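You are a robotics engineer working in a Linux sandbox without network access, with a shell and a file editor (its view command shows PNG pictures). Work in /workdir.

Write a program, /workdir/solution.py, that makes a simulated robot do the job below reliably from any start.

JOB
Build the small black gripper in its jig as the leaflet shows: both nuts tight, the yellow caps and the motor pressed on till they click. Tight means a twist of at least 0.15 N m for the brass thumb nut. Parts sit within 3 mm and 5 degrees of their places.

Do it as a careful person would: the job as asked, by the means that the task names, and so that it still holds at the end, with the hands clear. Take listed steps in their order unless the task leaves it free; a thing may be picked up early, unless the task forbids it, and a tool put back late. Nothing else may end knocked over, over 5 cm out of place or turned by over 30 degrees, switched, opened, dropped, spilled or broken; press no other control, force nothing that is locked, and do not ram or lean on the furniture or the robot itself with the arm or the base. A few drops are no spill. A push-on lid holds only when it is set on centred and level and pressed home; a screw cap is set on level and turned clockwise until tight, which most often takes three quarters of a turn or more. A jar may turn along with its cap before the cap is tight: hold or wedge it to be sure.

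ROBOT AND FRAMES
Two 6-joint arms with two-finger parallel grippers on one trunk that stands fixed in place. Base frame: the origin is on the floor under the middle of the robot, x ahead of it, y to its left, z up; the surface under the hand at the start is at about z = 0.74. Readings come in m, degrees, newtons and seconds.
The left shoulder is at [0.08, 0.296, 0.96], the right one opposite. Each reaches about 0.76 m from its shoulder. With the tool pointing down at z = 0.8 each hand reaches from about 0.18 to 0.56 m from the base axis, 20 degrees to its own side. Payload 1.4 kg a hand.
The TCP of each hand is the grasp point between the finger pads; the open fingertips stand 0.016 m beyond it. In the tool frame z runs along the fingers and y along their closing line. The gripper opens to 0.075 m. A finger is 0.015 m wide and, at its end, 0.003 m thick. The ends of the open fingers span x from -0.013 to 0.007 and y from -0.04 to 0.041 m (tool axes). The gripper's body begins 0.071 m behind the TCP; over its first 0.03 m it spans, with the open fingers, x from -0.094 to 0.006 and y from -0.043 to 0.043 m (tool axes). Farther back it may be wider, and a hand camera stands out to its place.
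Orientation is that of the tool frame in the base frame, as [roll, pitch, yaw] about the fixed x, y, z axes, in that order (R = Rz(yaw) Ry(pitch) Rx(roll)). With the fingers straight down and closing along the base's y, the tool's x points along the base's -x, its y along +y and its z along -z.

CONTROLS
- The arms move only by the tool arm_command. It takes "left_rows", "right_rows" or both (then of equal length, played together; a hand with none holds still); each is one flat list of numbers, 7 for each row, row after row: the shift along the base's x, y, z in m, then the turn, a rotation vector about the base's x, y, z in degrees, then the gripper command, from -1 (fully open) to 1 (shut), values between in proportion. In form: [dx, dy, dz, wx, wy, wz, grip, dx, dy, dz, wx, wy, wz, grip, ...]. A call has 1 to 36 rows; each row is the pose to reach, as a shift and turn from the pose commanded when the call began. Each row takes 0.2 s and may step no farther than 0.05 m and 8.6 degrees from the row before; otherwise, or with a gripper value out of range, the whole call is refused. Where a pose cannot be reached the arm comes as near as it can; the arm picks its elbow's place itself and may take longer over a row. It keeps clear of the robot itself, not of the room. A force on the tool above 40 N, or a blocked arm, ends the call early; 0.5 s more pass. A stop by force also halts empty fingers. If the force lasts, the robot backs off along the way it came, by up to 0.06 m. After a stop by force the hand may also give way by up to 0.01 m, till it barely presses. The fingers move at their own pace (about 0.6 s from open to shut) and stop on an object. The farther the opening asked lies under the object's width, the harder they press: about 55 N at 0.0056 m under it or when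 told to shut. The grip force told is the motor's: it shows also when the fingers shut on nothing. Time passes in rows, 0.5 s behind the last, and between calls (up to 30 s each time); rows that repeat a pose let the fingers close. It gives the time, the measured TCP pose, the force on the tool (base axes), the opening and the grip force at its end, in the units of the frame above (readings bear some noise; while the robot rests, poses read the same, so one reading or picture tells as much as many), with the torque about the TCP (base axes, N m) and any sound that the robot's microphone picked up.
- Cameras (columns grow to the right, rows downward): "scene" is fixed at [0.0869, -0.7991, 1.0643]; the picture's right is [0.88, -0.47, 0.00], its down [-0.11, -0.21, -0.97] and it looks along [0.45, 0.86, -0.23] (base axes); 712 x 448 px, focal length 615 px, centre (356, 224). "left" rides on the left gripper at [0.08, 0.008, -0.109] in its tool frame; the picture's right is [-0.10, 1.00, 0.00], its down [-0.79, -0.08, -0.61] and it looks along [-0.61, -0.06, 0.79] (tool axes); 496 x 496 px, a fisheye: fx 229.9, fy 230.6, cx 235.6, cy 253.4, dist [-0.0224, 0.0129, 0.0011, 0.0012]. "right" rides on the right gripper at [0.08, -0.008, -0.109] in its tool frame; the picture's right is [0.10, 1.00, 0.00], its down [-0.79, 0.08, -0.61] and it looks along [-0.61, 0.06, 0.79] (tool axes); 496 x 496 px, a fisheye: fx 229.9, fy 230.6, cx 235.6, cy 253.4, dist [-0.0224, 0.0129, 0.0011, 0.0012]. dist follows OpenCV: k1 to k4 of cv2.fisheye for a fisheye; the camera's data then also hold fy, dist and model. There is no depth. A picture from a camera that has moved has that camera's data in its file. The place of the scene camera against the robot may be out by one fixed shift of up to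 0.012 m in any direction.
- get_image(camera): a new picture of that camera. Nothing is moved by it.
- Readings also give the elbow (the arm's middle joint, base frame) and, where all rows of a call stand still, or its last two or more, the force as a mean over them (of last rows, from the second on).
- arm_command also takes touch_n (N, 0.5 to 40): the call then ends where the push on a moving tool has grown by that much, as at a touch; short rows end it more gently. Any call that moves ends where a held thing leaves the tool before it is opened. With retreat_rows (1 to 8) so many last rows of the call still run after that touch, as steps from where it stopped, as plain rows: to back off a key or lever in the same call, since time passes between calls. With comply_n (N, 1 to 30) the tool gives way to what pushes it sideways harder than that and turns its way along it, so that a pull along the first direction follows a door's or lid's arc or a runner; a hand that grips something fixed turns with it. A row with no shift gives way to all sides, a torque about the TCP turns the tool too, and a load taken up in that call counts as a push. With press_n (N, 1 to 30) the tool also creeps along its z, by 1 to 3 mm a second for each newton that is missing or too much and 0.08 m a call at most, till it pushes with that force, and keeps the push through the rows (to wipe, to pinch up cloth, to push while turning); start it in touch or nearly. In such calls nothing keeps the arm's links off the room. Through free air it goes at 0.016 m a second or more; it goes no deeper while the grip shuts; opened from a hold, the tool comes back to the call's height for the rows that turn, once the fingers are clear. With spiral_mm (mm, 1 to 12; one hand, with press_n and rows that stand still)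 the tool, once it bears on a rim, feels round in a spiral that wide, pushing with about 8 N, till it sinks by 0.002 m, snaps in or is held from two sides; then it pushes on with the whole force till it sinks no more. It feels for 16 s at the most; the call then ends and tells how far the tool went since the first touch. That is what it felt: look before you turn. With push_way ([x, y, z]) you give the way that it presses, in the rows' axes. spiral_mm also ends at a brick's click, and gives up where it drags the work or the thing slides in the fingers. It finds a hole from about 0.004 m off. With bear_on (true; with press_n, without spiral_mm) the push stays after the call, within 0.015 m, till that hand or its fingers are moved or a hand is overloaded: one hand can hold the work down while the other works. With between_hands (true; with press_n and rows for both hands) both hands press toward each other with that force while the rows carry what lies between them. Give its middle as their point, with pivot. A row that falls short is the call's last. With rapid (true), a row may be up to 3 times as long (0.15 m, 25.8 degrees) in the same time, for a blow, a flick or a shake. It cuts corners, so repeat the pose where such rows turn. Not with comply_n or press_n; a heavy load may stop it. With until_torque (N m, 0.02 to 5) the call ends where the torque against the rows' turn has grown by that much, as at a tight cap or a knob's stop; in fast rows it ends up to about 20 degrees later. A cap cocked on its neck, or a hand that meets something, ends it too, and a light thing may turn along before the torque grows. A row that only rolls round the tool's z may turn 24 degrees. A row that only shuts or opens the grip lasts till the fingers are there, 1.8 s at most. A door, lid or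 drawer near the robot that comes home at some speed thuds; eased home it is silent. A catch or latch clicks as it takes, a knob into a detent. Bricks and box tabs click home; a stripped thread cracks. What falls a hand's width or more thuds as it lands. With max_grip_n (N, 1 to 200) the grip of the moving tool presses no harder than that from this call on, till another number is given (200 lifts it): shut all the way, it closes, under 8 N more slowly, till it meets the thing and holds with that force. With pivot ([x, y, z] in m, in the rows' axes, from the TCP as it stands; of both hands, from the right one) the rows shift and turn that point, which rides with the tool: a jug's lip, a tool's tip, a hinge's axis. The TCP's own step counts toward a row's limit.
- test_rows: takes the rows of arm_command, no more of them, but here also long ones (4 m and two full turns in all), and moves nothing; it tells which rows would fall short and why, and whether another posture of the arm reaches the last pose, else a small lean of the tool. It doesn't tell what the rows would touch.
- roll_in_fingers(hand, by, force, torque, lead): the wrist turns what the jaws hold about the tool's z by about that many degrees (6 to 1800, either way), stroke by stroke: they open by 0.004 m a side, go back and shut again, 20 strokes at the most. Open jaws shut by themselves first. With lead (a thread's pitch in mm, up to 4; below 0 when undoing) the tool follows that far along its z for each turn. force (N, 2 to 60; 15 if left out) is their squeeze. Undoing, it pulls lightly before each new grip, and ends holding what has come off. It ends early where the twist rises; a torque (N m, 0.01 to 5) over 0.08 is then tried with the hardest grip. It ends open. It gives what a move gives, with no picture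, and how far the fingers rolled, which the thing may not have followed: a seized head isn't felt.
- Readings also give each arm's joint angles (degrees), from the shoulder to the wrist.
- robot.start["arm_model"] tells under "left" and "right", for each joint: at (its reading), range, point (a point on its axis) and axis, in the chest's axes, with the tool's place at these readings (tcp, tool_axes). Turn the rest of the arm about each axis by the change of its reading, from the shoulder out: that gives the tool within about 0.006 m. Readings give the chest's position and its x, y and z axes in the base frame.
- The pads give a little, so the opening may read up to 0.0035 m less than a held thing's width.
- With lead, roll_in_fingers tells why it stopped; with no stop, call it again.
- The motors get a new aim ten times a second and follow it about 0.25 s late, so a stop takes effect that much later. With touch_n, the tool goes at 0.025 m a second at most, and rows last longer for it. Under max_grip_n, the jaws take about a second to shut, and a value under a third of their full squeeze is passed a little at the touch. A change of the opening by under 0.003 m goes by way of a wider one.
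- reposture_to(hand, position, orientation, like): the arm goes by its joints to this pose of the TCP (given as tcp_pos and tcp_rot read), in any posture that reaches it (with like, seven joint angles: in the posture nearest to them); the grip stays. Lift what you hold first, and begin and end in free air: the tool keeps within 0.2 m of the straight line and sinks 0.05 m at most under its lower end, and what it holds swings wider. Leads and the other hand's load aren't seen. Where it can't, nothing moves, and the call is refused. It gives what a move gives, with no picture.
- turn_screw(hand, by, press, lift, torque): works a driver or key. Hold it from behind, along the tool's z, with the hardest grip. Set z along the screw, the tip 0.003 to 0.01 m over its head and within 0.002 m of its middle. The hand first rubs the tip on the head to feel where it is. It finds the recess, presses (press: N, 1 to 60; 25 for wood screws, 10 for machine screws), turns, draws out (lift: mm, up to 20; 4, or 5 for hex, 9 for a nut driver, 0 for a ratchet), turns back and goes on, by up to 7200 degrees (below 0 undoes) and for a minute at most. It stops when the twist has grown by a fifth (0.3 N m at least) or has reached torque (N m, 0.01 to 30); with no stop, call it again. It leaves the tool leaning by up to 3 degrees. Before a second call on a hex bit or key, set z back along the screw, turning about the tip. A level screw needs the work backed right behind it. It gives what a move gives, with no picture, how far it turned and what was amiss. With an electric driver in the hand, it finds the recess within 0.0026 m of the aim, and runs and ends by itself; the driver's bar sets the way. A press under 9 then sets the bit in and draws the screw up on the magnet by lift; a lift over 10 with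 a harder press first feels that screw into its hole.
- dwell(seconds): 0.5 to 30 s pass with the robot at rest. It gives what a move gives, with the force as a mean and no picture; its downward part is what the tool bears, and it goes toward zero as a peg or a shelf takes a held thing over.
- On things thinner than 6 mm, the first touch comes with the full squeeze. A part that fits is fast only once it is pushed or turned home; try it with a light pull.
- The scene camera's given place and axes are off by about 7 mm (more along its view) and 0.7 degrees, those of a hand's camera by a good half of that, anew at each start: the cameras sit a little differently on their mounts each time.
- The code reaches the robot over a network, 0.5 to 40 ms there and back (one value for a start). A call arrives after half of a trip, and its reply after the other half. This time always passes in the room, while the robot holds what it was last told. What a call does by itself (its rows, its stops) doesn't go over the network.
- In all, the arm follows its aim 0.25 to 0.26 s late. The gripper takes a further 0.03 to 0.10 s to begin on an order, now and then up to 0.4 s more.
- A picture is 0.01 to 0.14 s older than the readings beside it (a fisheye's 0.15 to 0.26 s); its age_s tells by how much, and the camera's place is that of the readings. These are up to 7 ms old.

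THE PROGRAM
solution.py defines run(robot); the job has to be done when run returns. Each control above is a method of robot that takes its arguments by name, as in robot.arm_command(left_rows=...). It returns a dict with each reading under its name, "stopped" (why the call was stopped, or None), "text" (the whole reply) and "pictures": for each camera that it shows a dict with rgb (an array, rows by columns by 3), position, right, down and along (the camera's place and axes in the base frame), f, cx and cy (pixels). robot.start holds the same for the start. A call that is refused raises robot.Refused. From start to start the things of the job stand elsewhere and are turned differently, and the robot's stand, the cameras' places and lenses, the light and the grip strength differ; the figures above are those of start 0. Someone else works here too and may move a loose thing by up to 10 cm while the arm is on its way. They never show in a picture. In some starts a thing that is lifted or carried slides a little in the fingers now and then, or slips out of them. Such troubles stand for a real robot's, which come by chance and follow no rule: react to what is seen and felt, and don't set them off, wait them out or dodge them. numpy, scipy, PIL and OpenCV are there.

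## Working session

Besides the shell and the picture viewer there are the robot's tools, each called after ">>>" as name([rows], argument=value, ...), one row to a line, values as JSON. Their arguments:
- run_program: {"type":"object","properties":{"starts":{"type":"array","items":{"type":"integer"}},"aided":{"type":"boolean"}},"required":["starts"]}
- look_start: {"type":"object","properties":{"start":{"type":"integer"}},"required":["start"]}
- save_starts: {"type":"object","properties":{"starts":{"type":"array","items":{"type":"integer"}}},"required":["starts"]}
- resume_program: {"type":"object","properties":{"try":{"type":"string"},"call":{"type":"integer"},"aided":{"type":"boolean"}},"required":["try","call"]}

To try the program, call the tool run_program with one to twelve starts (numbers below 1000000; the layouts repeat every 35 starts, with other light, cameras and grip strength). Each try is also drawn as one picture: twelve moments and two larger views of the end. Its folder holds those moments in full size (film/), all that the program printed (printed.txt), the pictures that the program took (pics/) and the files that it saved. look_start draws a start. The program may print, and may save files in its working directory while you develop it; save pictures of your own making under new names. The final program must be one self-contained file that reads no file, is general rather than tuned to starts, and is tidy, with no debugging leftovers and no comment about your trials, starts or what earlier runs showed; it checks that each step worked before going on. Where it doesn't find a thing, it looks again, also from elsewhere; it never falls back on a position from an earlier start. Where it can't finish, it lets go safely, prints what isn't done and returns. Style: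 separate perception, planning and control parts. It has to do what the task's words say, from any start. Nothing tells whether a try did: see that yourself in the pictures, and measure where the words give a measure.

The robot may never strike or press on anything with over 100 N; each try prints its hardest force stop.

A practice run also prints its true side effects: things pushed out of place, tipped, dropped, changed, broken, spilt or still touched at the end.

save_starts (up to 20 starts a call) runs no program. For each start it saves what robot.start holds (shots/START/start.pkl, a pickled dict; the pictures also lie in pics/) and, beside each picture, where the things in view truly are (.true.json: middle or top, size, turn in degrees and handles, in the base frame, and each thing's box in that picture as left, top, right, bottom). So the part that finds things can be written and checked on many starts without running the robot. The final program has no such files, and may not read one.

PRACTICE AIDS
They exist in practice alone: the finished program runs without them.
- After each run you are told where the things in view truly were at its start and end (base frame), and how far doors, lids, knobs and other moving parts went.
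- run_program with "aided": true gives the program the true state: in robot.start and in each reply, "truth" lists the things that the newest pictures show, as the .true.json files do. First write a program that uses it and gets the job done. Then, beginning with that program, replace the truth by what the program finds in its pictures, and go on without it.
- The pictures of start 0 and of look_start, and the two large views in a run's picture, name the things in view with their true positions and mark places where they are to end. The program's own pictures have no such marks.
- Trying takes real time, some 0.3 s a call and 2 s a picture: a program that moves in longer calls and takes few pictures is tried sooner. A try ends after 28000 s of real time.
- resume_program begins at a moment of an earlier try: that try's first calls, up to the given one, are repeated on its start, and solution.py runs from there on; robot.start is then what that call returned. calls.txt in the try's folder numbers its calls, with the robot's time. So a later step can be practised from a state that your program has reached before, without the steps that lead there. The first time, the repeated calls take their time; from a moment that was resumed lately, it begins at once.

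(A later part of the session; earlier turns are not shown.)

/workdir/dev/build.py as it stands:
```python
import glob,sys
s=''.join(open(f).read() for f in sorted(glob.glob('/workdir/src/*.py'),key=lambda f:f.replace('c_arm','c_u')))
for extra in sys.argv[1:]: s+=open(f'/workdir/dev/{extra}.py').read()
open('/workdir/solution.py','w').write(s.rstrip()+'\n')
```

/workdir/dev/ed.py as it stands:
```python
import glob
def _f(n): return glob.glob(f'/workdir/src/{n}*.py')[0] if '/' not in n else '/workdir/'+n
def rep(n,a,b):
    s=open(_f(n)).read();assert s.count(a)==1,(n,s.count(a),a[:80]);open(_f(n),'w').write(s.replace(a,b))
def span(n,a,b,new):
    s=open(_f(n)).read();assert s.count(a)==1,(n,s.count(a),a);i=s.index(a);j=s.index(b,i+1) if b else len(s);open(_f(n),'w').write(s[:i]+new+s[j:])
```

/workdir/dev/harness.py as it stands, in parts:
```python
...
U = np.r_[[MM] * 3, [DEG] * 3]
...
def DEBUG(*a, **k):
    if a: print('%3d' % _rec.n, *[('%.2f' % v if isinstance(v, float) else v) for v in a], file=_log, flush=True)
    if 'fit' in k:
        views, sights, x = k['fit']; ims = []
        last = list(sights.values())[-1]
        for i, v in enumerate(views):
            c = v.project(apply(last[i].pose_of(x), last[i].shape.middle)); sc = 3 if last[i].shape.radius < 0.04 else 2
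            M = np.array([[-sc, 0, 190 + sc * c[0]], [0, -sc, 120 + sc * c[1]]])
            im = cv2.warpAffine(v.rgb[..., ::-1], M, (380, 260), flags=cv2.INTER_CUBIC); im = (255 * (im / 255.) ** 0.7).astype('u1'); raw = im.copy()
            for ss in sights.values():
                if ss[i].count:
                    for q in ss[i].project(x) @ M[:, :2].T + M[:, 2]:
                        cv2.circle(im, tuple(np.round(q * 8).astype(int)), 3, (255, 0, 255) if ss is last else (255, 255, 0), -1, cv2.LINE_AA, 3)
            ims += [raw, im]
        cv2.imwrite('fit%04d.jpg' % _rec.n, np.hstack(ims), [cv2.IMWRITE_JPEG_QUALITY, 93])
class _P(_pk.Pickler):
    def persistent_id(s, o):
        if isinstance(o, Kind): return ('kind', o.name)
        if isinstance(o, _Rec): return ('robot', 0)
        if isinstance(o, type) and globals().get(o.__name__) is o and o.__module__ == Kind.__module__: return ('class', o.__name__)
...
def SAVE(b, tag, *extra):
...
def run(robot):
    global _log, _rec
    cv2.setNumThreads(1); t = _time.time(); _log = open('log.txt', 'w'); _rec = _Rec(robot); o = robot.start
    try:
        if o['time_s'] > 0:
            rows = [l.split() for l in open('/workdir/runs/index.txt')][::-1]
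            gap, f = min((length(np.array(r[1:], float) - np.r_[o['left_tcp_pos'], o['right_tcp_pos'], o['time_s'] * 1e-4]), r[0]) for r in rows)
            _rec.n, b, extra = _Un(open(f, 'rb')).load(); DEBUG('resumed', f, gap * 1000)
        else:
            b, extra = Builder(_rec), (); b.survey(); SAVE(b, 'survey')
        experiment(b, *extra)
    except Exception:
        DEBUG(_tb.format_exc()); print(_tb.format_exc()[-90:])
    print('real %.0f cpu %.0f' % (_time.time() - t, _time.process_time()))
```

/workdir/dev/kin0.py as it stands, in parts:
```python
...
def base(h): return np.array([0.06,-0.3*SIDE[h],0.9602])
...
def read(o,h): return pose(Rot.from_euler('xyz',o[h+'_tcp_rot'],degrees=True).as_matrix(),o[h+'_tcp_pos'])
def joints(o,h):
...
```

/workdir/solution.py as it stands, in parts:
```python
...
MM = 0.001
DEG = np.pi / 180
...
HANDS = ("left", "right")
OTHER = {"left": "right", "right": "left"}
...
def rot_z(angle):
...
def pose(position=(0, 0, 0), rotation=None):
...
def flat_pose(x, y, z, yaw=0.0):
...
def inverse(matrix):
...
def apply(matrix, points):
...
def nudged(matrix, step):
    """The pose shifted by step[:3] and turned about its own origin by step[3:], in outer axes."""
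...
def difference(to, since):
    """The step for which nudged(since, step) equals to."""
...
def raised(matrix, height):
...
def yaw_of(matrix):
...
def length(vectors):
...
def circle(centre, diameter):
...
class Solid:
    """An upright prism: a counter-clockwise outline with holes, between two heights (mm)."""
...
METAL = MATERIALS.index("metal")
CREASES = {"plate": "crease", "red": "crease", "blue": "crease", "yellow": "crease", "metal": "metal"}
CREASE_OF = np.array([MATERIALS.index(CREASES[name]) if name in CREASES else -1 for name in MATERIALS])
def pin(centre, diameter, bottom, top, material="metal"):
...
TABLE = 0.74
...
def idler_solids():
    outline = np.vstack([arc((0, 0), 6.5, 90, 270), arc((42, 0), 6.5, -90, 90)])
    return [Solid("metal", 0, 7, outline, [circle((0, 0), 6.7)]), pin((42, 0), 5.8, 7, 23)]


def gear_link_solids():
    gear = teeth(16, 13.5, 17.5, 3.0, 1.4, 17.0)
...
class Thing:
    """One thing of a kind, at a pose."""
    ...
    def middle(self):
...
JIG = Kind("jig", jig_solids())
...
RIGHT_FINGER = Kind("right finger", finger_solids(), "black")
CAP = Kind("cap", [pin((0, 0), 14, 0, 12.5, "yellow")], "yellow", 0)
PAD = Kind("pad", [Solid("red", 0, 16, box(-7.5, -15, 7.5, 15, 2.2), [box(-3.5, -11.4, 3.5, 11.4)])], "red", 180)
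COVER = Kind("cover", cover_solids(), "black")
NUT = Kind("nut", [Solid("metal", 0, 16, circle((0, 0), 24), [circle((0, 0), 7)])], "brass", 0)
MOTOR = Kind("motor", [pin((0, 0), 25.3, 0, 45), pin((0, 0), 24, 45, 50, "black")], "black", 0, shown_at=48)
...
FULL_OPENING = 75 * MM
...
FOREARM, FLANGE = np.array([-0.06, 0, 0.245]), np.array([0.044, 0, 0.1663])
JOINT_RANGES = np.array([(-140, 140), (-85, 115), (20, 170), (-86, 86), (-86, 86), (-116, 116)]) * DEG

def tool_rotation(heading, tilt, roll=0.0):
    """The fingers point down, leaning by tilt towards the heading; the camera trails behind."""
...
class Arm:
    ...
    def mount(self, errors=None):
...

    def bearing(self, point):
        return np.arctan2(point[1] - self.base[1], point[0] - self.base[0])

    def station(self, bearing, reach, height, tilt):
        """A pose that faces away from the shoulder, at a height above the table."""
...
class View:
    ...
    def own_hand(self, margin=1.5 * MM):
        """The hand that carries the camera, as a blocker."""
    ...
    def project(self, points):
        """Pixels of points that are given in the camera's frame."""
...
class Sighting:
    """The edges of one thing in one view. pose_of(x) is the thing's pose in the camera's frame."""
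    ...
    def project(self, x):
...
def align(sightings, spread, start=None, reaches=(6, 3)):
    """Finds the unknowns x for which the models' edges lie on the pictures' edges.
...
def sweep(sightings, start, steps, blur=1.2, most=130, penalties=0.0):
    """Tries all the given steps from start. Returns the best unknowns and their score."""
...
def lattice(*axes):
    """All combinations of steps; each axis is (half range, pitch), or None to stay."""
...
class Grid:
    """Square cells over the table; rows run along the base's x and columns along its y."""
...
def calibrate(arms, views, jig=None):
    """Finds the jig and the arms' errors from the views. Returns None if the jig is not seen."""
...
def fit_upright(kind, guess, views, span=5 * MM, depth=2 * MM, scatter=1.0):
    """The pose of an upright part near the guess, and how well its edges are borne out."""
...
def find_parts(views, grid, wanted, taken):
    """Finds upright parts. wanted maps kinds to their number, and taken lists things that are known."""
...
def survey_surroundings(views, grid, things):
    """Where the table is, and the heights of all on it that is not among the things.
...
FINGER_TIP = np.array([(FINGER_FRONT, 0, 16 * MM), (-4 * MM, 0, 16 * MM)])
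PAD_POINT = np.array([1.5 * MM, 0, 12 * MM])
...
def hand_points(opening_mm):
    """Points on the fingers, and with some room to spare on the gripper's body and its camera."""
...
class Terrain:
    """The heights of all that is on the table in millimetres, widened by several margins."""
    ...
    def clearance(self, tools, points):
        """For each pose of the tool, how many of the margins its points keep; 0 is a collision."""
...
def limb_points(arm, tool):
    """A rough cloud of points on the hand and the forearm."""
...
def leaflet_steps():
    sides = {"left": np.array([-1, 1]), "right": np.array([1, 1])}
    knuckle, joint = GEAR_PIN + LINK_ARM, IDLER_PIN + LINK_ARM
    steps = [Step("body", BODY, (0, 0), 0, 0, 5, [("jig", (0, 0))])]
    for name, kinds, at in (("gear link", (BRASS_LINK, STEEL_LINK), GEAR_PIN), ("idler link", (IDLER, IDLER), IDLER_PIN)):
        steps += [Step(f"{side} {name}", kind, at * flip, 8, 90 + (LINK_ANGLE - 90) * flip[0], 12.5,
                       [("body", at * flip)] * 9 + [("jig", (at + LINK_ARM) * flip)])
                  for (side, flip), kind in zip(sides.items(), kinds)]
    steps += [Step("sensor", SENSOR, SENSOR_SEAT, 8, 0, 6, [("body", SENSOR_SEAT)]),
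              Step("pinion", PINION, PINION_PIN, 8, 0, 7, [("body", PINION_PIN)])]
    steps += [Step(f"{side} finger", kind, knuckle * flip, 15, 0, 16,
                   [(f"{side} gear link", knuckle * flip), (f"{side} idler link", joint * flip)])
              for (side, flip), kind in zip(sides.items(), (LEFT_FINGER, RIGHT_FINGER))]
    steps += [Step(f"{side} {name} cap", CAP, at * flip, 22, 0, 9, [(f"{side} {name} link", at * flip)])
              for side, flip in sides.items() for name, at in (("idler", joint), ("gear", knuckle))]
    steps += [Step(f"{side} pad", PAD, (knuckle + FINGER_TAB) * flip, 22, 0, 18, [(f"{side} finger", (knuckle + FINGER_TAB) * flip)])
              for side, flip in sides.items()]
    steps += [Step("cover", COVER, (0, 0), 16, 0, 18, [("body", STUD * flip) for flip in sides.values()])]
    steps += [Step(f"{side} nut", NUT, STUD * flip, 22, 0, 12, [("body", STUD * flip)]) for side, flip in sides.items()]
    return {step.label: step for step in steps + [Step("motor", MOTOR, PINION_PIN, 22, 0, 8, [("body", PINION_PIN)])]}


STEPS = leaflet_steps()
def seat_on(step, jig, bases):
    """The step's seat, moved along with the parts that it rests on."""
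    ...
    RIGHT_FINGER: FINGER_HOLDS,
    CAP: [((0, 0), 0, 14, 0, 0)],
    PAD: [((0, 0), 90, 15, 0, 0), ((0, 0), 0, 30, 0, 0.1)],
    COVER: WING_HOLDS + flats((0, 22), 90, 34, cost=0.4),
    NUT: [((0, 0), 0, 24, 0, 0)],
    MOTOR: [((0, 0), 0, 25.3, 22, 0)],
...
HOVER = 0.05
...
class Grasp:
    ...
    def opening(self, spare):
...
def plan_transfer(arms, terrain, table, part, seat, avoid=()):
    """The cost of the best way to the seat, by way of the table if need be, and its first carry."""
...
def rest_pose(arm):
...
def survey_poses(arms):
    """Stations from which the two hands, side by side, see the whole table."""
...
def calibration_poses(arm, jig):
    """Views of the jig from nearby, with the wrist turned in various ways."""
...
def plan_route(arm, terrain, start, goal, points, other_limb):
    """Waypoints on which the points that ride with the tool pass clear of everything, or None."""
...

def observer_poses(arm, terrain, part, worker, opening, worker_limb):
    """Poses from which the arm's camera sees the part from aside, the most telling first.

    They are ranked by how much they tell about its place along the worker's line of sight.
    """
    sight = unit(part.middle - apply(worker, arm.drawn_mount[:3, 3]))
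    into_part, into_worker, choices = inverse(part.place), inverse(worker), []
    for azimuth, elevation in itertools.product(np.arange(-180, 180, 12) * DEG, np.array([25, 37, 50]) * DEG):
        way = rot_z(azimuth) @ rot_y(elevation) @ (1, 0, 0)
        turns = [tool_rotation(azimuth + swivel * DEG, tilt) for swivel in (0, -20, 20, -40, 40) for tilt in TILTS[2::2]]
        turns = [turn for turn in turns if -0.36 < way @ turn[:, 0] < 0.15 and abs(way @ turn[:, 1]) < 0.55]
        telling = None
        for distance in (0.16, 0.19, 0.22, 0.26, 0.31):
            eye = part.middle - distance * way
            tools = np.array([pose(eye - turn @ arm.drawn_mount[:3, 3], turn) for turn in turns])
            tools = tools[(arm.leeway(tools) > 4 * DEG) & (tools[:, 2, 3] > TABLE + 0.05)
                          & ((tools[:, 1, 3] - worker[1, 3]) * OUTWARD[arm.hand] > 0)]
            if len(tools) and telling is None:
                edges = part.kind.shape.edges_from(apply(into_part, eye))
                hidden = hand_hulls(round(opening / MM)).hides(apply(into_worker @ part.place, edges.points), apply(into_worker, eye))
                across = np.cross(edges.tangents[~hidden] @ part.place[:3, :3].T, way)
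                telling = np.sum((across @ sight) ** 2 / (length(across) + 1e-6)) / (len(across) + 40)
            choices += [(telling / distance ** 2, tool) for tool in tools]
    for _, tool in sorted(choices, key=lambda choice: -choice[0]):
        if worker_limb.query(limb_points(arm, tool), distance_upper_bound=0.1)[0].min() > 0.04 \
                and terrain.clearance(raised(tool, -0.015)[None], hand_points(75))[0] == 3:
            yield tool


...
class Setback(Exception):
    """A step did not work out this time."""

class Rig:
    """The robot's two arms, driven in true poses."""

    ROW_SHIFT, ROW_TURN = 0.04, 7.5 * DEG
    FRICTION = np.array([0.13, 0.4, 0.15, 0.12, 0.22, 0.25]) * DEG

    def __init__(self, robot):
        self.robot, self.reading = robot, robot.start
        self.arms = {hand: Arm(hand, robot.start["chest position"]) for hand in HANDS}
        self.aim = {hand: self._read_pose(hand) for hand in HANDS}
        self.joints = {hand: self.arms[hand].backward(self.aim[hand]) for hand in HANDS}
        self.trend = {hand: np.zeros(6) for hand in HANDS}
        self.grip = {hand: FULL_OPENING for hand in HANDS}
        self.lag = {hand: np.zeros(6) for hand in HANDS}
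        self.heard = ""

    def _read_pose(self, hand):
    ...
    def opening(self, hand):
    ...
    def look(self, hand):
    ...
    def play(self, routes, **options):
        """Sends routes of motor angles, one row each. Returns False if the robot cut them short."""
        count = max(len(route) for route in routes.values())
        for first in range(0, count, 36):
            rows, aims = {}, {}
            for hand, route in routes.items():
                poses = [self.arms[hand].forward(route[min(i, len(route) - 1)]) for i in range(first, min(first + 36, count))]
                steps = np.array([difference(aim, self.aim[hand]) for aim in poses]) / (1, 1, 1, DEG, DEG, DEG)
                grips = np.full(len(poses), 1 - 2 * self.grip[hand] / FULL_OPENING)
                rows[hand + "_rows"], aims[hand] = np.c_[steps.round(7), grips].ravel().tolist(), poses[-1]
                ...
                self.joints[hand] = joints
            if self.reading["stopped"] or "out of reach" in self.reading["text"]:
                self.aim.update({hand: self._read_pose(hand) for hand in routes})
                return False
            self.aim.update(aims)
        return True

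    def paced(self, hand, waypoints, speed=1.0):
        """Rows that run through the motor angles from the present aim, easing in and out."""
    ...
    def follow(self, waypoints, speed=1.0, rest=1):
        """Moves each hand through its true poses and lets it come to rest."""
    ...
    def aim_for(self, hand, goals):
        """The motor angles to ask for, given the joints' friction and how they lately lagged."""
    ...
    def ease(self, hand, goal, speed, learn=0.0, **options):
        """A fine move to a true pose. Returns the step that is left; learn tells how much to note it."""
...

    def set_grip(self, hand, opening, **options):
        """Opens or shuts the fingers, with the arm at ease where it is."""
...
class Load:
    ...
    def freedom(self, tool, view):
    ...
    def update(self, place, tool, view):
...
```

View /tmp/a.png

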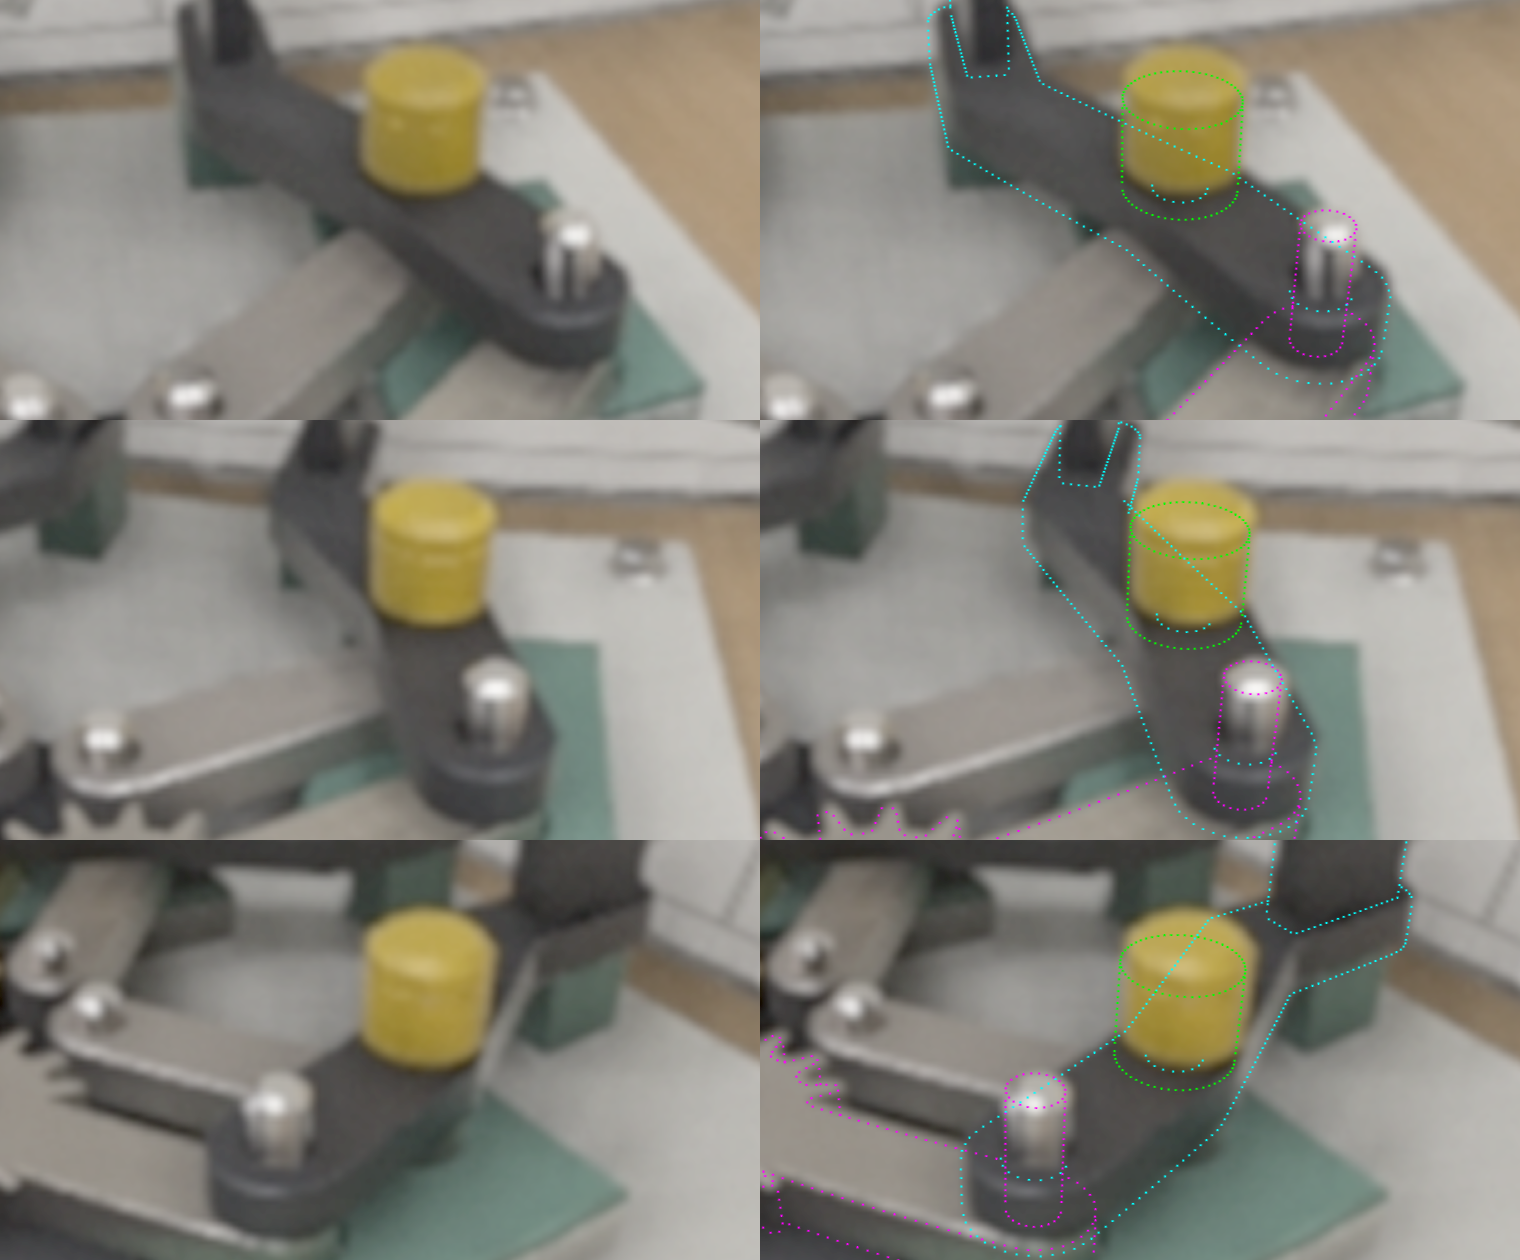

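```bash
cd /workdir; dev/lg 011_start52 45 110 | cut -c1-150; dev/lg 011_start41 101 135 | cut -c1-150
```

```text
 45 SAVED survey t=69
 45 == body left 29.00 10.00 True 1.00
 48 hover [-1.1 .1 -.1 0 0 0] .59
 49 down [.9 -1.1 1.8 -.1 -.3 0] [-7.2 .6 .8]
 50 down [-.2 0 -1.6 0 .2 0] [0 .8 .2]
 51 down [.1 0 -.9 -.1 -.1 0] [-1.5 .2 .3]
 52 shut 29.20 [-.2 -.2 -.6 0 .1 -.1] -2.72
 53 lifted 29.20
 58 watch [-.4 -.2 2.4 0 .4 .1] .50 seat [0 0 0]
 59 near [1.9 -2.1 4.2 -.3 -.4 .1] 29.20
 61 watch [-.6 -.2 2.7 .3 1.1 -.1] .46 seat [0 0 0]
 62 near [.2 -1.0 1.6 -.3 -.1 -.3]
 63 in [.3 -.2 -2.3 0 .2 0] height .33 [.2 -.9 1.0]
 64 in [.2 -.3 -3.3 0 .2 0] height .25 [-3.2 1.4 .6]
 66 watch [-.7 -.1 2.9 .2 1.0 -.2] .48 seat [0 0 0]
 66 held at [.2 .5 1.4 -.2 -.3 -.1]
 72 seated [-.5 -.2 -.7 -.8 -.5 -.3] .53 seat [0 0 0]
 73 SAVED body t=109
 73 == left gear link left 13.00 -10.00 True 2.12
 76 hover [-.6 -.1 -.7 0 0 -.4] .48
 77 down [-.1 .3 -1.1 .2 .2 0] [.5 .2 0]
 78 down [1.6 -.6 1.0 -.2 -.4 .1] [-.8 0 -.8]
 79 down [.7 -.2 -3.0 -.1 -.3 .1] [-1.7 -.1 3.3]
 80 shut 12.20 [.9 1.0 -1.4 .3 -.4 0] -.16
 81 lifted 12.20
 82 [t=128] stopped in row 23 (left hand): the held thing left the tool; the commanded pose is now the measured one
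 82 Traceback (most recent call last):
101 SAVED left gear link t=153
101 == right gear link right 13.00 10.00 False 3.86
104 hover [0 -.5 1.1 0 0 -.1] .59
105 down [.4 0 1.7 -.1 .2 .1] [1.2 -.4 .3]
106 down [.3 -.7 -1.1 .1 -.1 0] [.1 .1 1.2]
107 down [.9 0 -3.1 .1 -.2 0] [-.6 -.2 2.5]
108 shut 12.10 [.7 -.4 -1.1 0 -.1 .1] -.99
109 lifted 12.10
112 set [1.5 1.4 -3.3 .5 -.4 -.1] 12.10
116 == right gear link left 13.00 45.00 True 2.86
119 hover [-4.0 -1.7 .9 0 0 -.8] .66
120 down [.2 .1 .5 -.3 .1 0] [.5 1.1 1.9]
121 down [.9 -.5 .2 0 -.2 .1] [-.8 -.5 1.4]
122 down [.4 -1.0 -1.6 -.2 -.3 0] [-2.4 1.9 3.5]
123 shut 12.00 [.2 0 .3 0 -.1 .1] .90
124 lifted 12.00
129 watch [-.4 -.1 .5 -.4 -.8 -.6] .49 seat [.3 0 .2]
130 near [-.5 -1.0 .6 .1 -.2 0] 12.00
132 watch [.1 0 0 -.7 -.3 -1.1] .45 seat [.3 .2 0]
133 near [-.8 -1.4 -4.2 0 -.2 0]
134 in [-4.9 2.6 -7.8 .6 1.2 -.1] height 13.27 [2.2 -.9 3.0]
135 dither [-2.2 1.3 -7.6 .4 .7 -.2] height 13.11 [-3.7 1.4 1.1]
```

```bash
cd /workdir; mkdir -p old; cp -r src old/src_v1; cat > src/g_bench.py <<'E'
# ======================================================================================
# Perception: the work in the jig, and the part in the hand
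# ======================================================================================

UNITS = np.r_[[MM] * 3, [DEG] * 3]
CAMERA_SPREAD = np.array([1.5, 1.5, 1.5, 0.3, 0.3, 0.3]) * UNITS
PLAY_IN_JIG = np.array([0.5, 0.5, 0.01, 0.01, 0.01, 0.8]) * UNITS


class Freedom:
    """How far a thing may be from where it is thought: six spreads about a pivot's axes."""

    def __init__(self, thing, spread, pivot=None):
        self.thing, self.spread = thing, np.asarray(spread)
        self.pivot = pose(thing.middle) if pivot is None else pivot
        self.from_pivot = inverse(self.pivot) @ thing.place

    def place(self, step):
        return self.pivot @ nudged(np.eye(4), step) @ self.from_pivot

    def trials(self):
        """Steps that cover the likely poses, on those axes that move the thing's edges noticeably."""
        pitches = MM / np.r_[1, 1, 1, [length(apply(self.from_pivot, self.thing.kind.shape.points)).max()] * 3]
        return lattice(*[(2.5 * spread, max(pitch, spread / 3)) if spread > 0.8 * pitch else None
                         for spread, pitch in zip(self.spread, pitches)])


def blockers_in(view, things):
    return [view.own_hand()] + [(thing.kind.shape, inverse(view.camera) @ thing.place) for thing in things]


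def fit_thing(view, freedom, others=()):
    """The thing as the view shows it, scored by its edges. The others may hide some of it."""
    into, trials = inverse(view.camera), freedom.trials()
    sighting = Sighting(view, freedom.thing.kind.shape, lambda x: into @ freedom.place(x), blockers_in(view, others))
    start, _ = sweep([sighting], np.zeros(6), trials, penalties=0.004 * length(trials / freedom.spread) ** 2)
    x, _ = align([sighting], freedom.spread, start, (4, 3))
    DEBUG(fit=(view, [sighting], x))
    return Thing(freedom.thing.kind, freedom.place(x), sighting.support)


def fit_work(view, jig, bases, others):
    """Corrects the view's camera against the jig. Returns the bases, fitted within their play."""
    freedoms = [Freedom(base, PLAY_IN_JIG) for base in bases]
    things, camera = {jig, *bases, *others}, view.camera

    def sighting(i, thing):
        def pose_of(x):
            return inverse(nudged(camera, x[:6])) @ (freedoms[i - 1].place(x[6 * i:6 * i + 6]) if i else jig.place)

        return Sighting(view, thing.kind.shape, pose_of, blockers_in(view, things - {thing}), np.unique(np.r_[:6, 6 * i:6 * i + 6]))

    sightings = [sighting(i, thing) for i, thing in enumerate([jig] + bases)]
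    spread = np.concatenate([CAMERA_SPREAD] + [PLAY_IN_JIG] * len(bases))
    x, _ = align(sightings[:1], spread, None, (6,))
    x, _ = align(sightings, spread, x, (4, 3))
    DEBUG(fit=(view, sightings, x))
    view.camera = nudged(camera, x[:6])
    return [Thing(base.kind, view.camera @ seen.pose_of(x), seen.support) for base, seen in zip(bases, sightings[1:])]


E
python - <<'E'
import sys;sys.path.insert(0,'/workdir/dev')
from ed import *
rep('c_things','''    return [Solid("metal", 0, 7, outline, [circle((0, 0), 6.7)]), pin((42, 0), 5.8, 7, 23)]


def gear''','''    return [Solid("metal", 0, 7, outline, [circle((0, 0), 6.7)]), pin((42, 0), 6, 7, 23)]


def gear''')
rep('c_things','pin((42, 0), 5.8, 7, 23)','pin((42, 0), 6, 7, 23)')
rep('c_things','pin((0, 0), 14, 0, 12.5, "yellow")','pin((0, 0), 13.6, 0.2, 12.5, "yellow")')
rep('b_shape','"yellow": "crease"','"yellow": "metal"')
rep('i_grasps','knuckle * flip, 15, 0, 16,','knuckle * flip, 16.3, 0, 15.5,')
rep('i_grasps','CAP, at * flip, 22, 0, 9,','CAP, at * flip, 24.5, 0, 7.3,')
rep('i_grasps','* flip, 22, 0, 18,','* flip, 23.3, 0, 18,')
rep('i_grasps','CAP: [((0, 0), 0, 14, 0, 0)]','CAP: [((0, 0), 0, 13.6, 2, 0)]')
rep('i_grasps','PAD: [((0, 0), 90, 15, 0, 0), ((0, 0), 0, 30, 0, 0.1)]','PAD: [((0, 0), 90, 15, 2, 0), ((0, 0), 0, 30, 2, 0.1)]')
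rep('i_grasps','NUT: [((0, 0), 0, 24, 0, 0)]','NUT: [((0, 0), 0, 24, 3, 0)]')
rep('c_arm','''    def bearing(self''','''    def levers(self, joints, point):
        """How a point that rides with the tool moves and turns for each joint, one row each."""
        tool = self.tool(joints)
        riding = inverse(tool) @ pose(point)
        return np.array([difference(self.tool(joints + step) @ riding, tool @ riding) for step in np.eye(6) * 1e-4]) * 1e4

    def bearing(self''')
rep('c_arm','''JOINT_RANGES =''','''JOINT_STIFFNESS = np.array([80, 80, 80, 10, 10, 10])
JOINT_RANGES =''')
span('j_routes','def observer_poses',None,'')
rep('m_rig','''class Rig:''','''class Dropped(Setback):
    """The part has slipped out of the fingers."""


class Rig:''')
rep('m_rig','''            if self.reading["stopped"] or "out of reach" in self.reading["text"]:
                self.aim.update({hand: self._read_pose(hand) for hand in routes})
''','''            self.heard += [line for line in self.reading["text"].splitlines() if line.startswith("heard")]
            if self.reading["stopped"] or "out of reach" in self.reading["text"]:
                self.aim.update({hand: self._read_pose(hand) for hand in routes})
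                if "left the tool" in self.reading["text"]:
                    raise Dropped("the part slipped out of the fingers")
''')
rep('m_rig','self.heard = ""','self.heard = []')
rep('m_rig','''    def set_grip(''','''    def strain(self, hand, point, force):
        """How far beyond their angles the soft joints have to aim to push down with the force at the point."""
        return self.arms[hand].levers(self.joints[hand], point)[:, 2] * -force / JOINT_STIFFNESS

    def relax(self, hand):
        """Takes the strain out of the arm, leaving it where it is."""
        self.play({hand: self.paced(hand, [self.joints[hand]], 0.4)})

    def set_grip(''')
span('dev/harness.py',"    if 'fit' in k:","class _P(","""    if 'fit' in k:
        v, sights, x = k['fit']
        if _ov.get('n') != _rec.n:
            _ov.update(n=_rec.n, L=[])
        _ov['L'].append(np.vstack([s.project(x) for s in sights] + [np.zeros((0, 2))]))
        if len(sights) == 1 and sights[0].shape is not JIG.shape: _ov.update(c=v.project(apply(sights[0].pose_of(x), sights[0].shape.middle)), sc=3 if sights[0].shape.radius < 0.04 else 2)
        c, sc = _ov.get('c', (240, 240)), _ov.get('sc', 2)
        M = np.array([[-sc, 0, 190 + sc * c[0]], [0, -sc, 120 + sc * c[1]]], float)
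        im = cv2.warpAffine(v.rgb[..., ::-1], M, (380, 260), flags=cv2.INTER_CUBIC); im = (255 * (im / 255.) ** 0.7).astype('u1'); raw = im.copy()
        for P, col in zip(_ov['L'], ((255, 0, 255), (255, 255, 0), (0, 255, 0), (0, 0, 255))):
            for q in P @ M[:, :2].T + M[:, 2]: cv2.circle(im, tuple(np.round(q * 8).astype(int)), 3, col, -1, cv2.LINE_AA, 3)
        cv2.imwrite('fit%04d.jpg' % _rec.n, np.hstack([raw, im]), [cv2.IMWRITE_JPEG_QUALITY, 93])
_ov = {}
""")
rep('dev/harness.py',"DEBUG('resumed', f, gap * 1000)","DEBUG('resumed', f, gap * 1000); b.rig.heard = []\n            for l, t_ in b.built.items(): t_.place = b.jig.place @ STEPS[l].seat")
E
cat > dev/fits.py <<'E'
import cv2,sys,numpy as np
ims=[];run=None
for a in sys.argv[1:]:
    if '_' in a: run=a
    else: ims.append(cv2.putText(cv2.imread(f'/workdir/runs/{run}/fit{int(a):04d}.jpg'),f'{run[9:]}:{a}',(4,16),0,0.5,(255,255,255),1))
if len(ims)%2 and len(ims)>1: ims.append(ims[0]*0)
cv2.imwrite('/tmp/a.png',np.vstack([np.hstack(ims[i:i+2]) for i in range(0,len(ims),2)]))
E
cat > src/n_builder.py <<'E'
# ======================================================================================
# Control: doing the job
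# ======================================================================================

# Where to try in turn when a part does not go on: ahead and aside (mm), and turned (mm at its rim).
PECKS = [(0, 0, 0), (0, 0, 0), (-1.5, 0, 0), (1.5, 0, 0), (0, 1.2, 0), (0, -1.2, 0), (0, 0, 1), (0, 0, -1),
         (-3, 0, 0), (3, 0, 0), (-1.5, 1.5, 0), (1.5, -1.5, 0), (-1.5, -1.5, 0), (1.5, 1.5, 0)]


class Load:
    """A part in a hand: where it sits in the fingers, and where against the hand's reckoned pose."""

    def __init__(self, part, grasp, in_hand):
        self.part, self.grasp, self.hand = part, grasp, grasp.hand
        self.pivot = pose(PAD_POINT, tool_rotation(0, grasp.tilt).T)
        settled = self.slip(in_hand) * (1, 0, 1, 0, 1, grasp.round)
        self.in_hand = self.reckoned = self.pivot @ nudged(np.eye(4), settled) @ inverse(grasp.tool @ self.pivot)

    def slip(self, in_hand):
        """How the part sits against the plan: ahead, aside and up, and turned about these."""
        return difference(inverse(self.pivot) @ in_hand @ self.grasp.tool @ self.pivot, np.eye(4))

    def seen_in(self, view, ahead, up, pitch):
        """The part's pose in the hand as the view shows it, given how far off it may be (mm, degrees)."""
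        hand = view.camera @ inverse(view.arm.mount())
        yaw = 0.01 if self.part.kind.period == 0 else 4 if self.grasp.round else 0.8
        spread = np.array([ahead, 0.5, up, 0.4, pitch, yaw]) * UNITS
        seen = fit_thing(view, Freedom(Thing(self.part.kind, hand @ self.in_hand), spread, hand @ self.pivot))
        return inverse(hand) @ seen.place, seen.score

    def tool_for(self, place, height):
        return raised(place, height) @ inverse(self.reckoned)


class Builder:
    """Keeps track of where everything is, and works through the leaflet."""

    def __init__(self, robot):
        self.rig = Rig(robot)
        self.arms = self.rig.arms
        self.jig, self.loose, self.built = None, [], {}

    def terrain(self, without=None):
        return Terrain(self.surroundings, [self.jig, *self.built.values(), *(part for part in self.loose if part is not without)])

    def survey(self):
        rig, views = self.rig, []
        for poses in survey_poses(self.arms):
            rig.follow({hand: [tool] for hand, tool in poses.items()})
            views += [rig.look(hand) for hand in HANDS]
        self.jig = Thing(JIG, calibrate(self.arms, views))
        close_ups = []
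        for hand, arm in self.arms.items():
            rig.follow({OTHER[hand]: [rest_pose(self.arms[OTHER[hand]])]})
            for tool in calibration_poses(arm, self.jig):
                rig.follow({hand: [tool]})
                close_ups.append(rig.look(hand))
        self.jig.place = calibrate(self.arms, views + close_ups, self.jig.place)
        wanted = collections.Counter(step.kind for step in STEPS.values())
        self.loose = find_parts(views, Grid((0.16, -0.7), (0.86, 0.7), 2 * MM), wanted, [self.jig])
        self.table, self.surroundings = survey_surroundings(views, Terrain.COARSE, self.loose + [self.jig])

    def limb(self, hand):
        return cKDTree(limb_points(self.arms[hand], self.rig.tool(hand)))

    def travel(self, hand, goals, load=None):
        """Moves the hand to the first of the goals to which there is a free way."""
        rig, terrain = self.rig, self.terrain(load and load.part)
        points = hand_points(round(max(rig.grip[hand], rig.opening(hand)) / MM))
        if load:
            points = np.vstack([points, apply(load.in_hand, load.part.kind.shape.sole[::3])])
        for goal in itertools.islice(goals, 12):
            route = plan_route(self.arms[hand], terrain, rig.tool(hand), goal, points, self.limb(OTHER[hand]))
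            if route:
                rig.lag[hand] = np.zeros(6)
                return rig.follow({hand: route}, 0.7 if load else 1.0)
        raise Setback("there is no free way")

    def park(self, hand):
        rest = rest_pose(self.arms[hand])
        self.rig.grip[hand] = FULL_OPENING
        if length(self.rig.tool(hand)[:3, 3] - rest[:3, 3]) > 0.02:
            self.travel(hand, [rest])

    def search(self, part, hand):
        arm, views = self.arms[hand], []
        reach = np.clip(length(part.middle[:2] - arm.base[:2]) - 0.02, 0.27, 0.48)
        self.rig.grip[hand] = FULL_OPENING
        for swing in (-18, 18):
            self.travel(hand, [arm.station(arm.bearing(part.middle) + swing * DEG, reach, 0.18, 20 * DEG)])
            views.append(self.rig.look(hand))
        taken = [self.jig] + [other for other in self.loose if other is not part]
        found = find_parts(views, Grid(part.middle[:2] - 0.2, part.middle[:2] + 0.2, 2 * MM), {part.kind: 1}, taken)
        DEBUG("search", [(thing.middle / MM, thing.score) for thing in found])
        part.place = found[0].place

    def touch_table(self, hand, tool):
        """Lowers the finger tips from just above the pose until they touch. Returns the height that they read."""
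        for depth in (4 * MM, 9 * MM):
            error = self.rig.ease(hand, raised(tool, -depth), 0.08)
            DEBUG("touch", error / U)
            if error[2] < -2.5 * MM:
                break
        self.rig.relax(hand)
        return apply(self.rig.tool(hand), FINGER_TIP)[:, 2].min()

    def pick(self, part, transfer):
        rig, grasp, hand = self.rig, transfer.grasp, transfer.grasp.hand
        part.place = raised(transfer.source, TABLE - transfer.source[2, 3])
        self.park(OTHER[hand])
        rig.grip[hand] = FULL_OPENING
        self.travel(hand, [raised(part.place @ grasp.tool, HOVER)])
        view = rig.look(hand)
        place, support = fit_upright(part.kind, part.place, [view], 5 * MM, 0.7 * MM)
        DEBUG("hover", difference(place, part.place)[[0, 1, 2, 5]] / U[[0, 1, 2, 5]], support)
        if support < 0.35:
            self.search(part, hand)
            raise Setback("the part has been moved")
        part.place = place
        terrain, lowest = self.terrain(), raised(place @ grasp.tool, -grasp.level)
        openings = [opening for opening in (grasp.opening(14 * MM), grasp.opening(28 * MM))
                    if grasp.level < 4 * MM or terrain.clearance(lowest[None], hand_points(round(opening / MM)))[0] > 1]
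        rig.grip[hand] = openings[0] if openings else grasp.opening(14 * MM)
        target = lowest if openings else place @ grasp.tool
        for height, speed, learn in ((0.022, 0.3, 0.6), (0.008, 0.12, 0.4)):
            rig.ease(hand, raised(target, height), speed, learn)
        if openings:
            floor = self.touch_table(hand, target)
            place, _ = fit_upright(part.kind, raised(place, floor - place[2, 3]), [view], 4 * MM, 0.05 * MM, 0.1)
            DEBUG("floor", (floor - TABLE) / MM, difference(place @ grasp.tool, rig.tool(hand)) / U)
        if grasp.level:
            rig.ease(hand, place @ grasp.tool, 0.08)
        elif length(difference(place @ grasp.tool, rig.tool(hand))[:2]) > 2.5 * MM:
            rig.ease(hand, raised(place @ grasp.tool, 0.006), 0.08, 0.5)
            place = raised(place, self.touch_table(hand, place @ grasp.tool) - place[2, 3])
        rig.set_grip(hand, 0.0)
        if not -3 * MM < rig.opening(hand) - grasp.width < 1.5 * MM:
            DEBUG("shut", rig.opening(hand) / MM)
            rig.set_grip(hand, min(rig.opening(hand) + 12 * MM, FULL_OPENING))
            rig.ease(hand, raised(place @ grasp.tool, HOVER), 0.3)
            raise Setback("the grasp failed")
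        load = Load(part, grasp, inverse(rig.tool(hand)) @ place)
        load.doubt = 0.4 if openings else 1.5
        before = load.slip(load.in_hand)
        load.in_hand, support = load.seen_in(rig.look(hand), 1.5, load.doubt, 0.5)
        load.reckoned = load.in_hand
        DEBUG("shut", rig.opening(hand) / MM, before / U, load.slip(load.in_hand) / U, support)
        rig.ease(hand, raised(place @ grasp.tool, HOVER), 0.3)
        return load

    def find_seat(self, step, view, hidden_by=()):
        labels = sorted({"body", *(base for base, _ in step.anchors)} & set(self.built))
        bases = fit_work(view, self.jig, [self.built[label] for label in labels], [*self.built.values(), *hidden_by])
        return seat_on(step, self.jig, dict(zip(labels, bases)))

    def inspect(self, step, load):
        """Looks where the part is in the hand, and the hand against the work. Returns the seat."""
        view, tool = self.rig.look(load.hand), self.rig.tool(load.hand)
        in_hand, support = load.seen_in(view, 1, load.doubt, 1)
        seat = self.find_seat(step, view, [Thing(step.kind, tool @ in_hand)])
        slid, slid_support = load.seen_in(view, 3, 3, 5)
        load.reckoned = inverse(tool) @ view.camera @ inverse(view.arm.mount()) @ in_hand
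        DEBUG("watch", load.slip(in_hand) / U, support, (load.slip(slid) / U)[[0, 2, 4]], slid_support, "seat",
              (difference(inverse(self.jig.place) @ seat, step.seat) / U)[[0, 1, 5]], "cam", difference(tool @ load.reckoned, tool @ in_hand)[:3] / MM)
        return seat

    def set_down(self, load, place):
        rig, hand = self.rig, load.hand
        self.travel(hand, [load.tool_for(place, HOVER)], load)
        rig.ease(hand, load.tool_for(place, 0.012), 0.25, 0.6)
        DEBUG("set", rig.ease(hand, load.tool_for(place, -0.004), 0.08) / U, rig.opening(hand) / MM)
        self.let_go(load)
        load.part.place = place

    def let_go(self, load):
        rig, hand = self.rig, load.hand
        rig.relax(hand)
        rig.set_grip(hand, load.grasp.opening(6 * MM))
        rig.ease(hand, raised(rig.tool(hand), 0.015), 0.1)
        rig.ease(hand, raised(rig.tool(hand), HOVER - 0.015), 0.3)

    def gap(self, load, goal):
        """How far the held part is from the goal."""
        return difference(self.rig.tool(load.hand) @ load.reckoned, goal)

    def wiggle(self, load, goal, height, force, radius, turn, rows=10):
        """Lowers the part to the height, then pushes with the force while working it to and fro."""
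        rig, hand = self.rig, load.hand
        shares = np.linspace(0, 1, rows + 1)[1:]
        swells, phases = np.sin(np.pi * shares).clip(0) ** 0.5, 1.1 * np.arange(rows)
        steps = swells[:, None] * np.c_[radius * np.cos(phases), radius * np.sin(phases), np.zeros((rows, 3)), turn * np.sin(0.6 * phases)]
        aims = rig.aim_for(hand, np.array([load.tool_for(nudged(goal, step), height) for step in np.vstack([np.zeros(6), steps])]))
        pushes = np.minimum(3 * shares, 1)[:, None] * rig.strain(hand, goal[:3, 3], force)
        rig.play({hand: np.vstack([rig.paced(hand, aims[:1], 0.04), aims[1:] + pushes])})
        DEBUG("wiggle", height / MM, force, self.gap(load, goal) / U, rig.force(hand))
        return self.gap(load, goal)[2]

    def feel_on(self, step, load, turn):
        """Pecks at the seat until the part goes over its pins. Returns the seat as it was felt."""
        rig, hand = self.rig, load.hand
        goal = self.inspect(step, load) @ turn
        rig.ease(hand, load.tool_for(goal, step.depth + 0.007), 0.06, 0.5)
        for count, (ahead, aside, twist) in enumerate(PECKS):
            if count in (0, 1, 6):
                goal = self.inspect(step, load) @ turn
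            heading = yaw_of(rig.tool(hand) @ load.pivot)
            aim = nudged(goal, np.r_[rot_z(heading) @ (ahead, aside, 0), 0, 0, twist / step.kind.shape.radius] * MM)
            if count:
                rig.ease(hand, load.tool_for(aim, step.depth + 0.007), 0.1)
            DEBUG("near", rig.ease(hand, load.tool_for(aim, step.depth + 0.003), 0.04, 0.4) / U)
            if step.kind in (NUT, MOTOR, COVER, PAD) and count == 0:
                SAVE(self, "above " + step.label, step.label, load, goal)
            if self.wiggle(load, aim, step.depth - 0.004, 2, MM, 0, 6) < step.depth - 3 * MM:
                return nudged(goal, self.gap(load, goal) * (1, 1, 0, 0, 0, 1))
        raise RuntimeError("it does not go on")

    def insert(self, step, load, goal):
        rig, hand, part = self.rig, load.hand, load.part
        turn = inverse(self.jig.place @ step.seat) @ goal
        self.travel(hand, [load.tool_for(goal, HOVER)], load)
        rig.ease(hand, load.tool_for(goal, step.depth + 0.016), 0.2, 0.6)
        goal = self.feel_on(step, load, turn)
        for force in (3, 5, 8):
            height = self.wiggle(load, goal, -MM, force, MM, 0 if force == 3 else 1.5 * MM / step.kind.shape.radius, 6 if force == 3 else 14)
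            if height < 2.5 * MM:
                break
        if step.kind is CAP:
            for force in (6, 10, 14):
                self.wiggle(load, goal, 0, force, 0, 0, 6)
        if height > 4.5 * MM:
            raise RuntimeError("it does not go down")
        self.let_go(load)
        view = rig.look(hand)
        seat = self.find_seat(step, view, [Thing(step.kind, goal)]) @ turn
        seen = fit_thing(view, Freedom(Thing(step.kind, seat), np.array([0.5, 0.5, 2.5, 1, 1, 1.5]) * UNITS), [self.jig, *self.built.values()])
        DEBUG("seated", difference(seen.place, seat) / U, seen.score)

    def do_step(self, step):
        for attempt in range(7):
            seat = self.jig.place @ step.seat
            plans = [(*plan_transfer(self.arms, self.terrain(part), self.table, part, seat), part)
                     for part in self.loose if part.kind is step.kind]
            cost, transfer, part = min(plans, key=lambda plan: plan[0])
            DEBUG("==", step.label, transfer.grasp.hand, transfer.grasp.width / MM, transfer.grasp.tilt / DEG, transfer.final, cost)
            assert cost < np.inf
            try:
                load = self.pick(part, transfer)
                if not transfer.final:
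                    self.set_down(load, transfer.goal)
                    continue
                self.insert(step, load, transfer.goal)
            except Dropped:
                SAVE(self, "dropped", step.label, part, transfer.grasp.hand)
                part.place = flat_pose(*self.rig.tool(transfer.grasp.hand)[:2, 3], TABLE)
                self.search(part, transfer.grasp.hand)
                continue
            except Setback as setback:
                DEBUG("setback", setback)
                continue
            self.loose.remove(part)
            self.built[step.label] = Thing(step.kind, seat)
            return
        raise RuntimeError("gave up")


E
python dev/build.py x1 harness; python -m pyflakes solution.py 2>/dev/null | head
```

```text
(no output)
```

>>> resume_program(try="011_start41", call=506)

```text
start 41: the program ran to its end; ended at 1206 s after 170 calls; force stops 0; side effects: grip pad0 is still touched; picture: runs/013_start41/film.png
truly, at the start (base frame, m): gripper body middle [0.642, 0.105, 0.757], turned -91.0 degrees; brass gear link middle [0.683, 0.255, 0.752], turned 63.0 degrees; idler link middle [0.42, 0.173, 0.752], turned 1.0 degrees; left gripper finger middle [0.645, 0.384, 0.753], turned 58.0 degrees; finger pad middle [0.387, 0.281, 0.748], turned 121.0 degrees; steel gear link middle [0.44, -0.239, 0.752], turned 3.0 degrees; idler link middle [0.393, -0.054, 0.752], turned 134.0 degrees; right gripper finger middle [0.325, -0.266, 0.753], turned 86.0 degrees; finger pad middle [0.401, -0.172, 0.748], turned -94.0 degrees; drive pinion middle [0.561, 0.306, 0.751], turned 39.0 degrees; gear sensor middle [0.56, 0.229, 0.744], turned 96.0 degrees; gripper cover middle [0.602, -0.239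, 0.743], turned -144.0 degrees; pin cap middle [0.335, 0.33, 0.746], turned 151.0 degrees; pin cap middle [0.635, 0.191, 0.746], turned 45.0 degrees; brass thumb nut middle [0.352, -0.325, 0.748], turned -45.0 degrees; pin cap middle [0.578, -0.396, 0.746], turned 49.0 degrees
truly, at the end (base frame, m): gripper body middle [0.567, -0.065, 0.767], turned -90.0 degrees; brass gear link middle [0.59, -0.037, 0.77], turned 51.0 degrees; idler link middle [0.618, -0.041, 0.77], turned 52.0 degrees; left gripper finger middle [0.644, -0.029, 0.779], turned -89.0 degrees; finger pad middle [0.681, -0.084, 0.8], turned 89.0 degrees; steel gear link middle [0.59, -0.093, 0.77], turned -49.0 degrees; idler link middle [0.618, -0.089, 0.77], turned -49.0 degrees; right gripper finger middle [0.646, -0.1, 0.779], turned -91.0 degrees; finger pad middle [0.674, -0.042, 0.782], turned -89.0 degrees; drive pinion middle [0.554, -0.049, 0.769], turned -18.0 degrees; gear sensor middle [0.551, -0.083, 0.762], turned -91.0 degrees; gripper cover middle [0.602, -0.239, 0.743], turned -144.0 degrees; pin cap middle [0.632, -0.105, 0.782], turned 163.0 degrees; pin cap middle [0.608, -0.113, 0.781], turned 77.0 degrees; brass thumb nut middle [0.352, -0.325, 0.748], turned -45.0 degrees; pin cap middle [0.607, -0.016, 0.781], turned 60.0 degrees
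5, in feel_on
    raise RuntimeError("it does not go on")
RuntimeError: it does not go on

real 817 cpu 4
```

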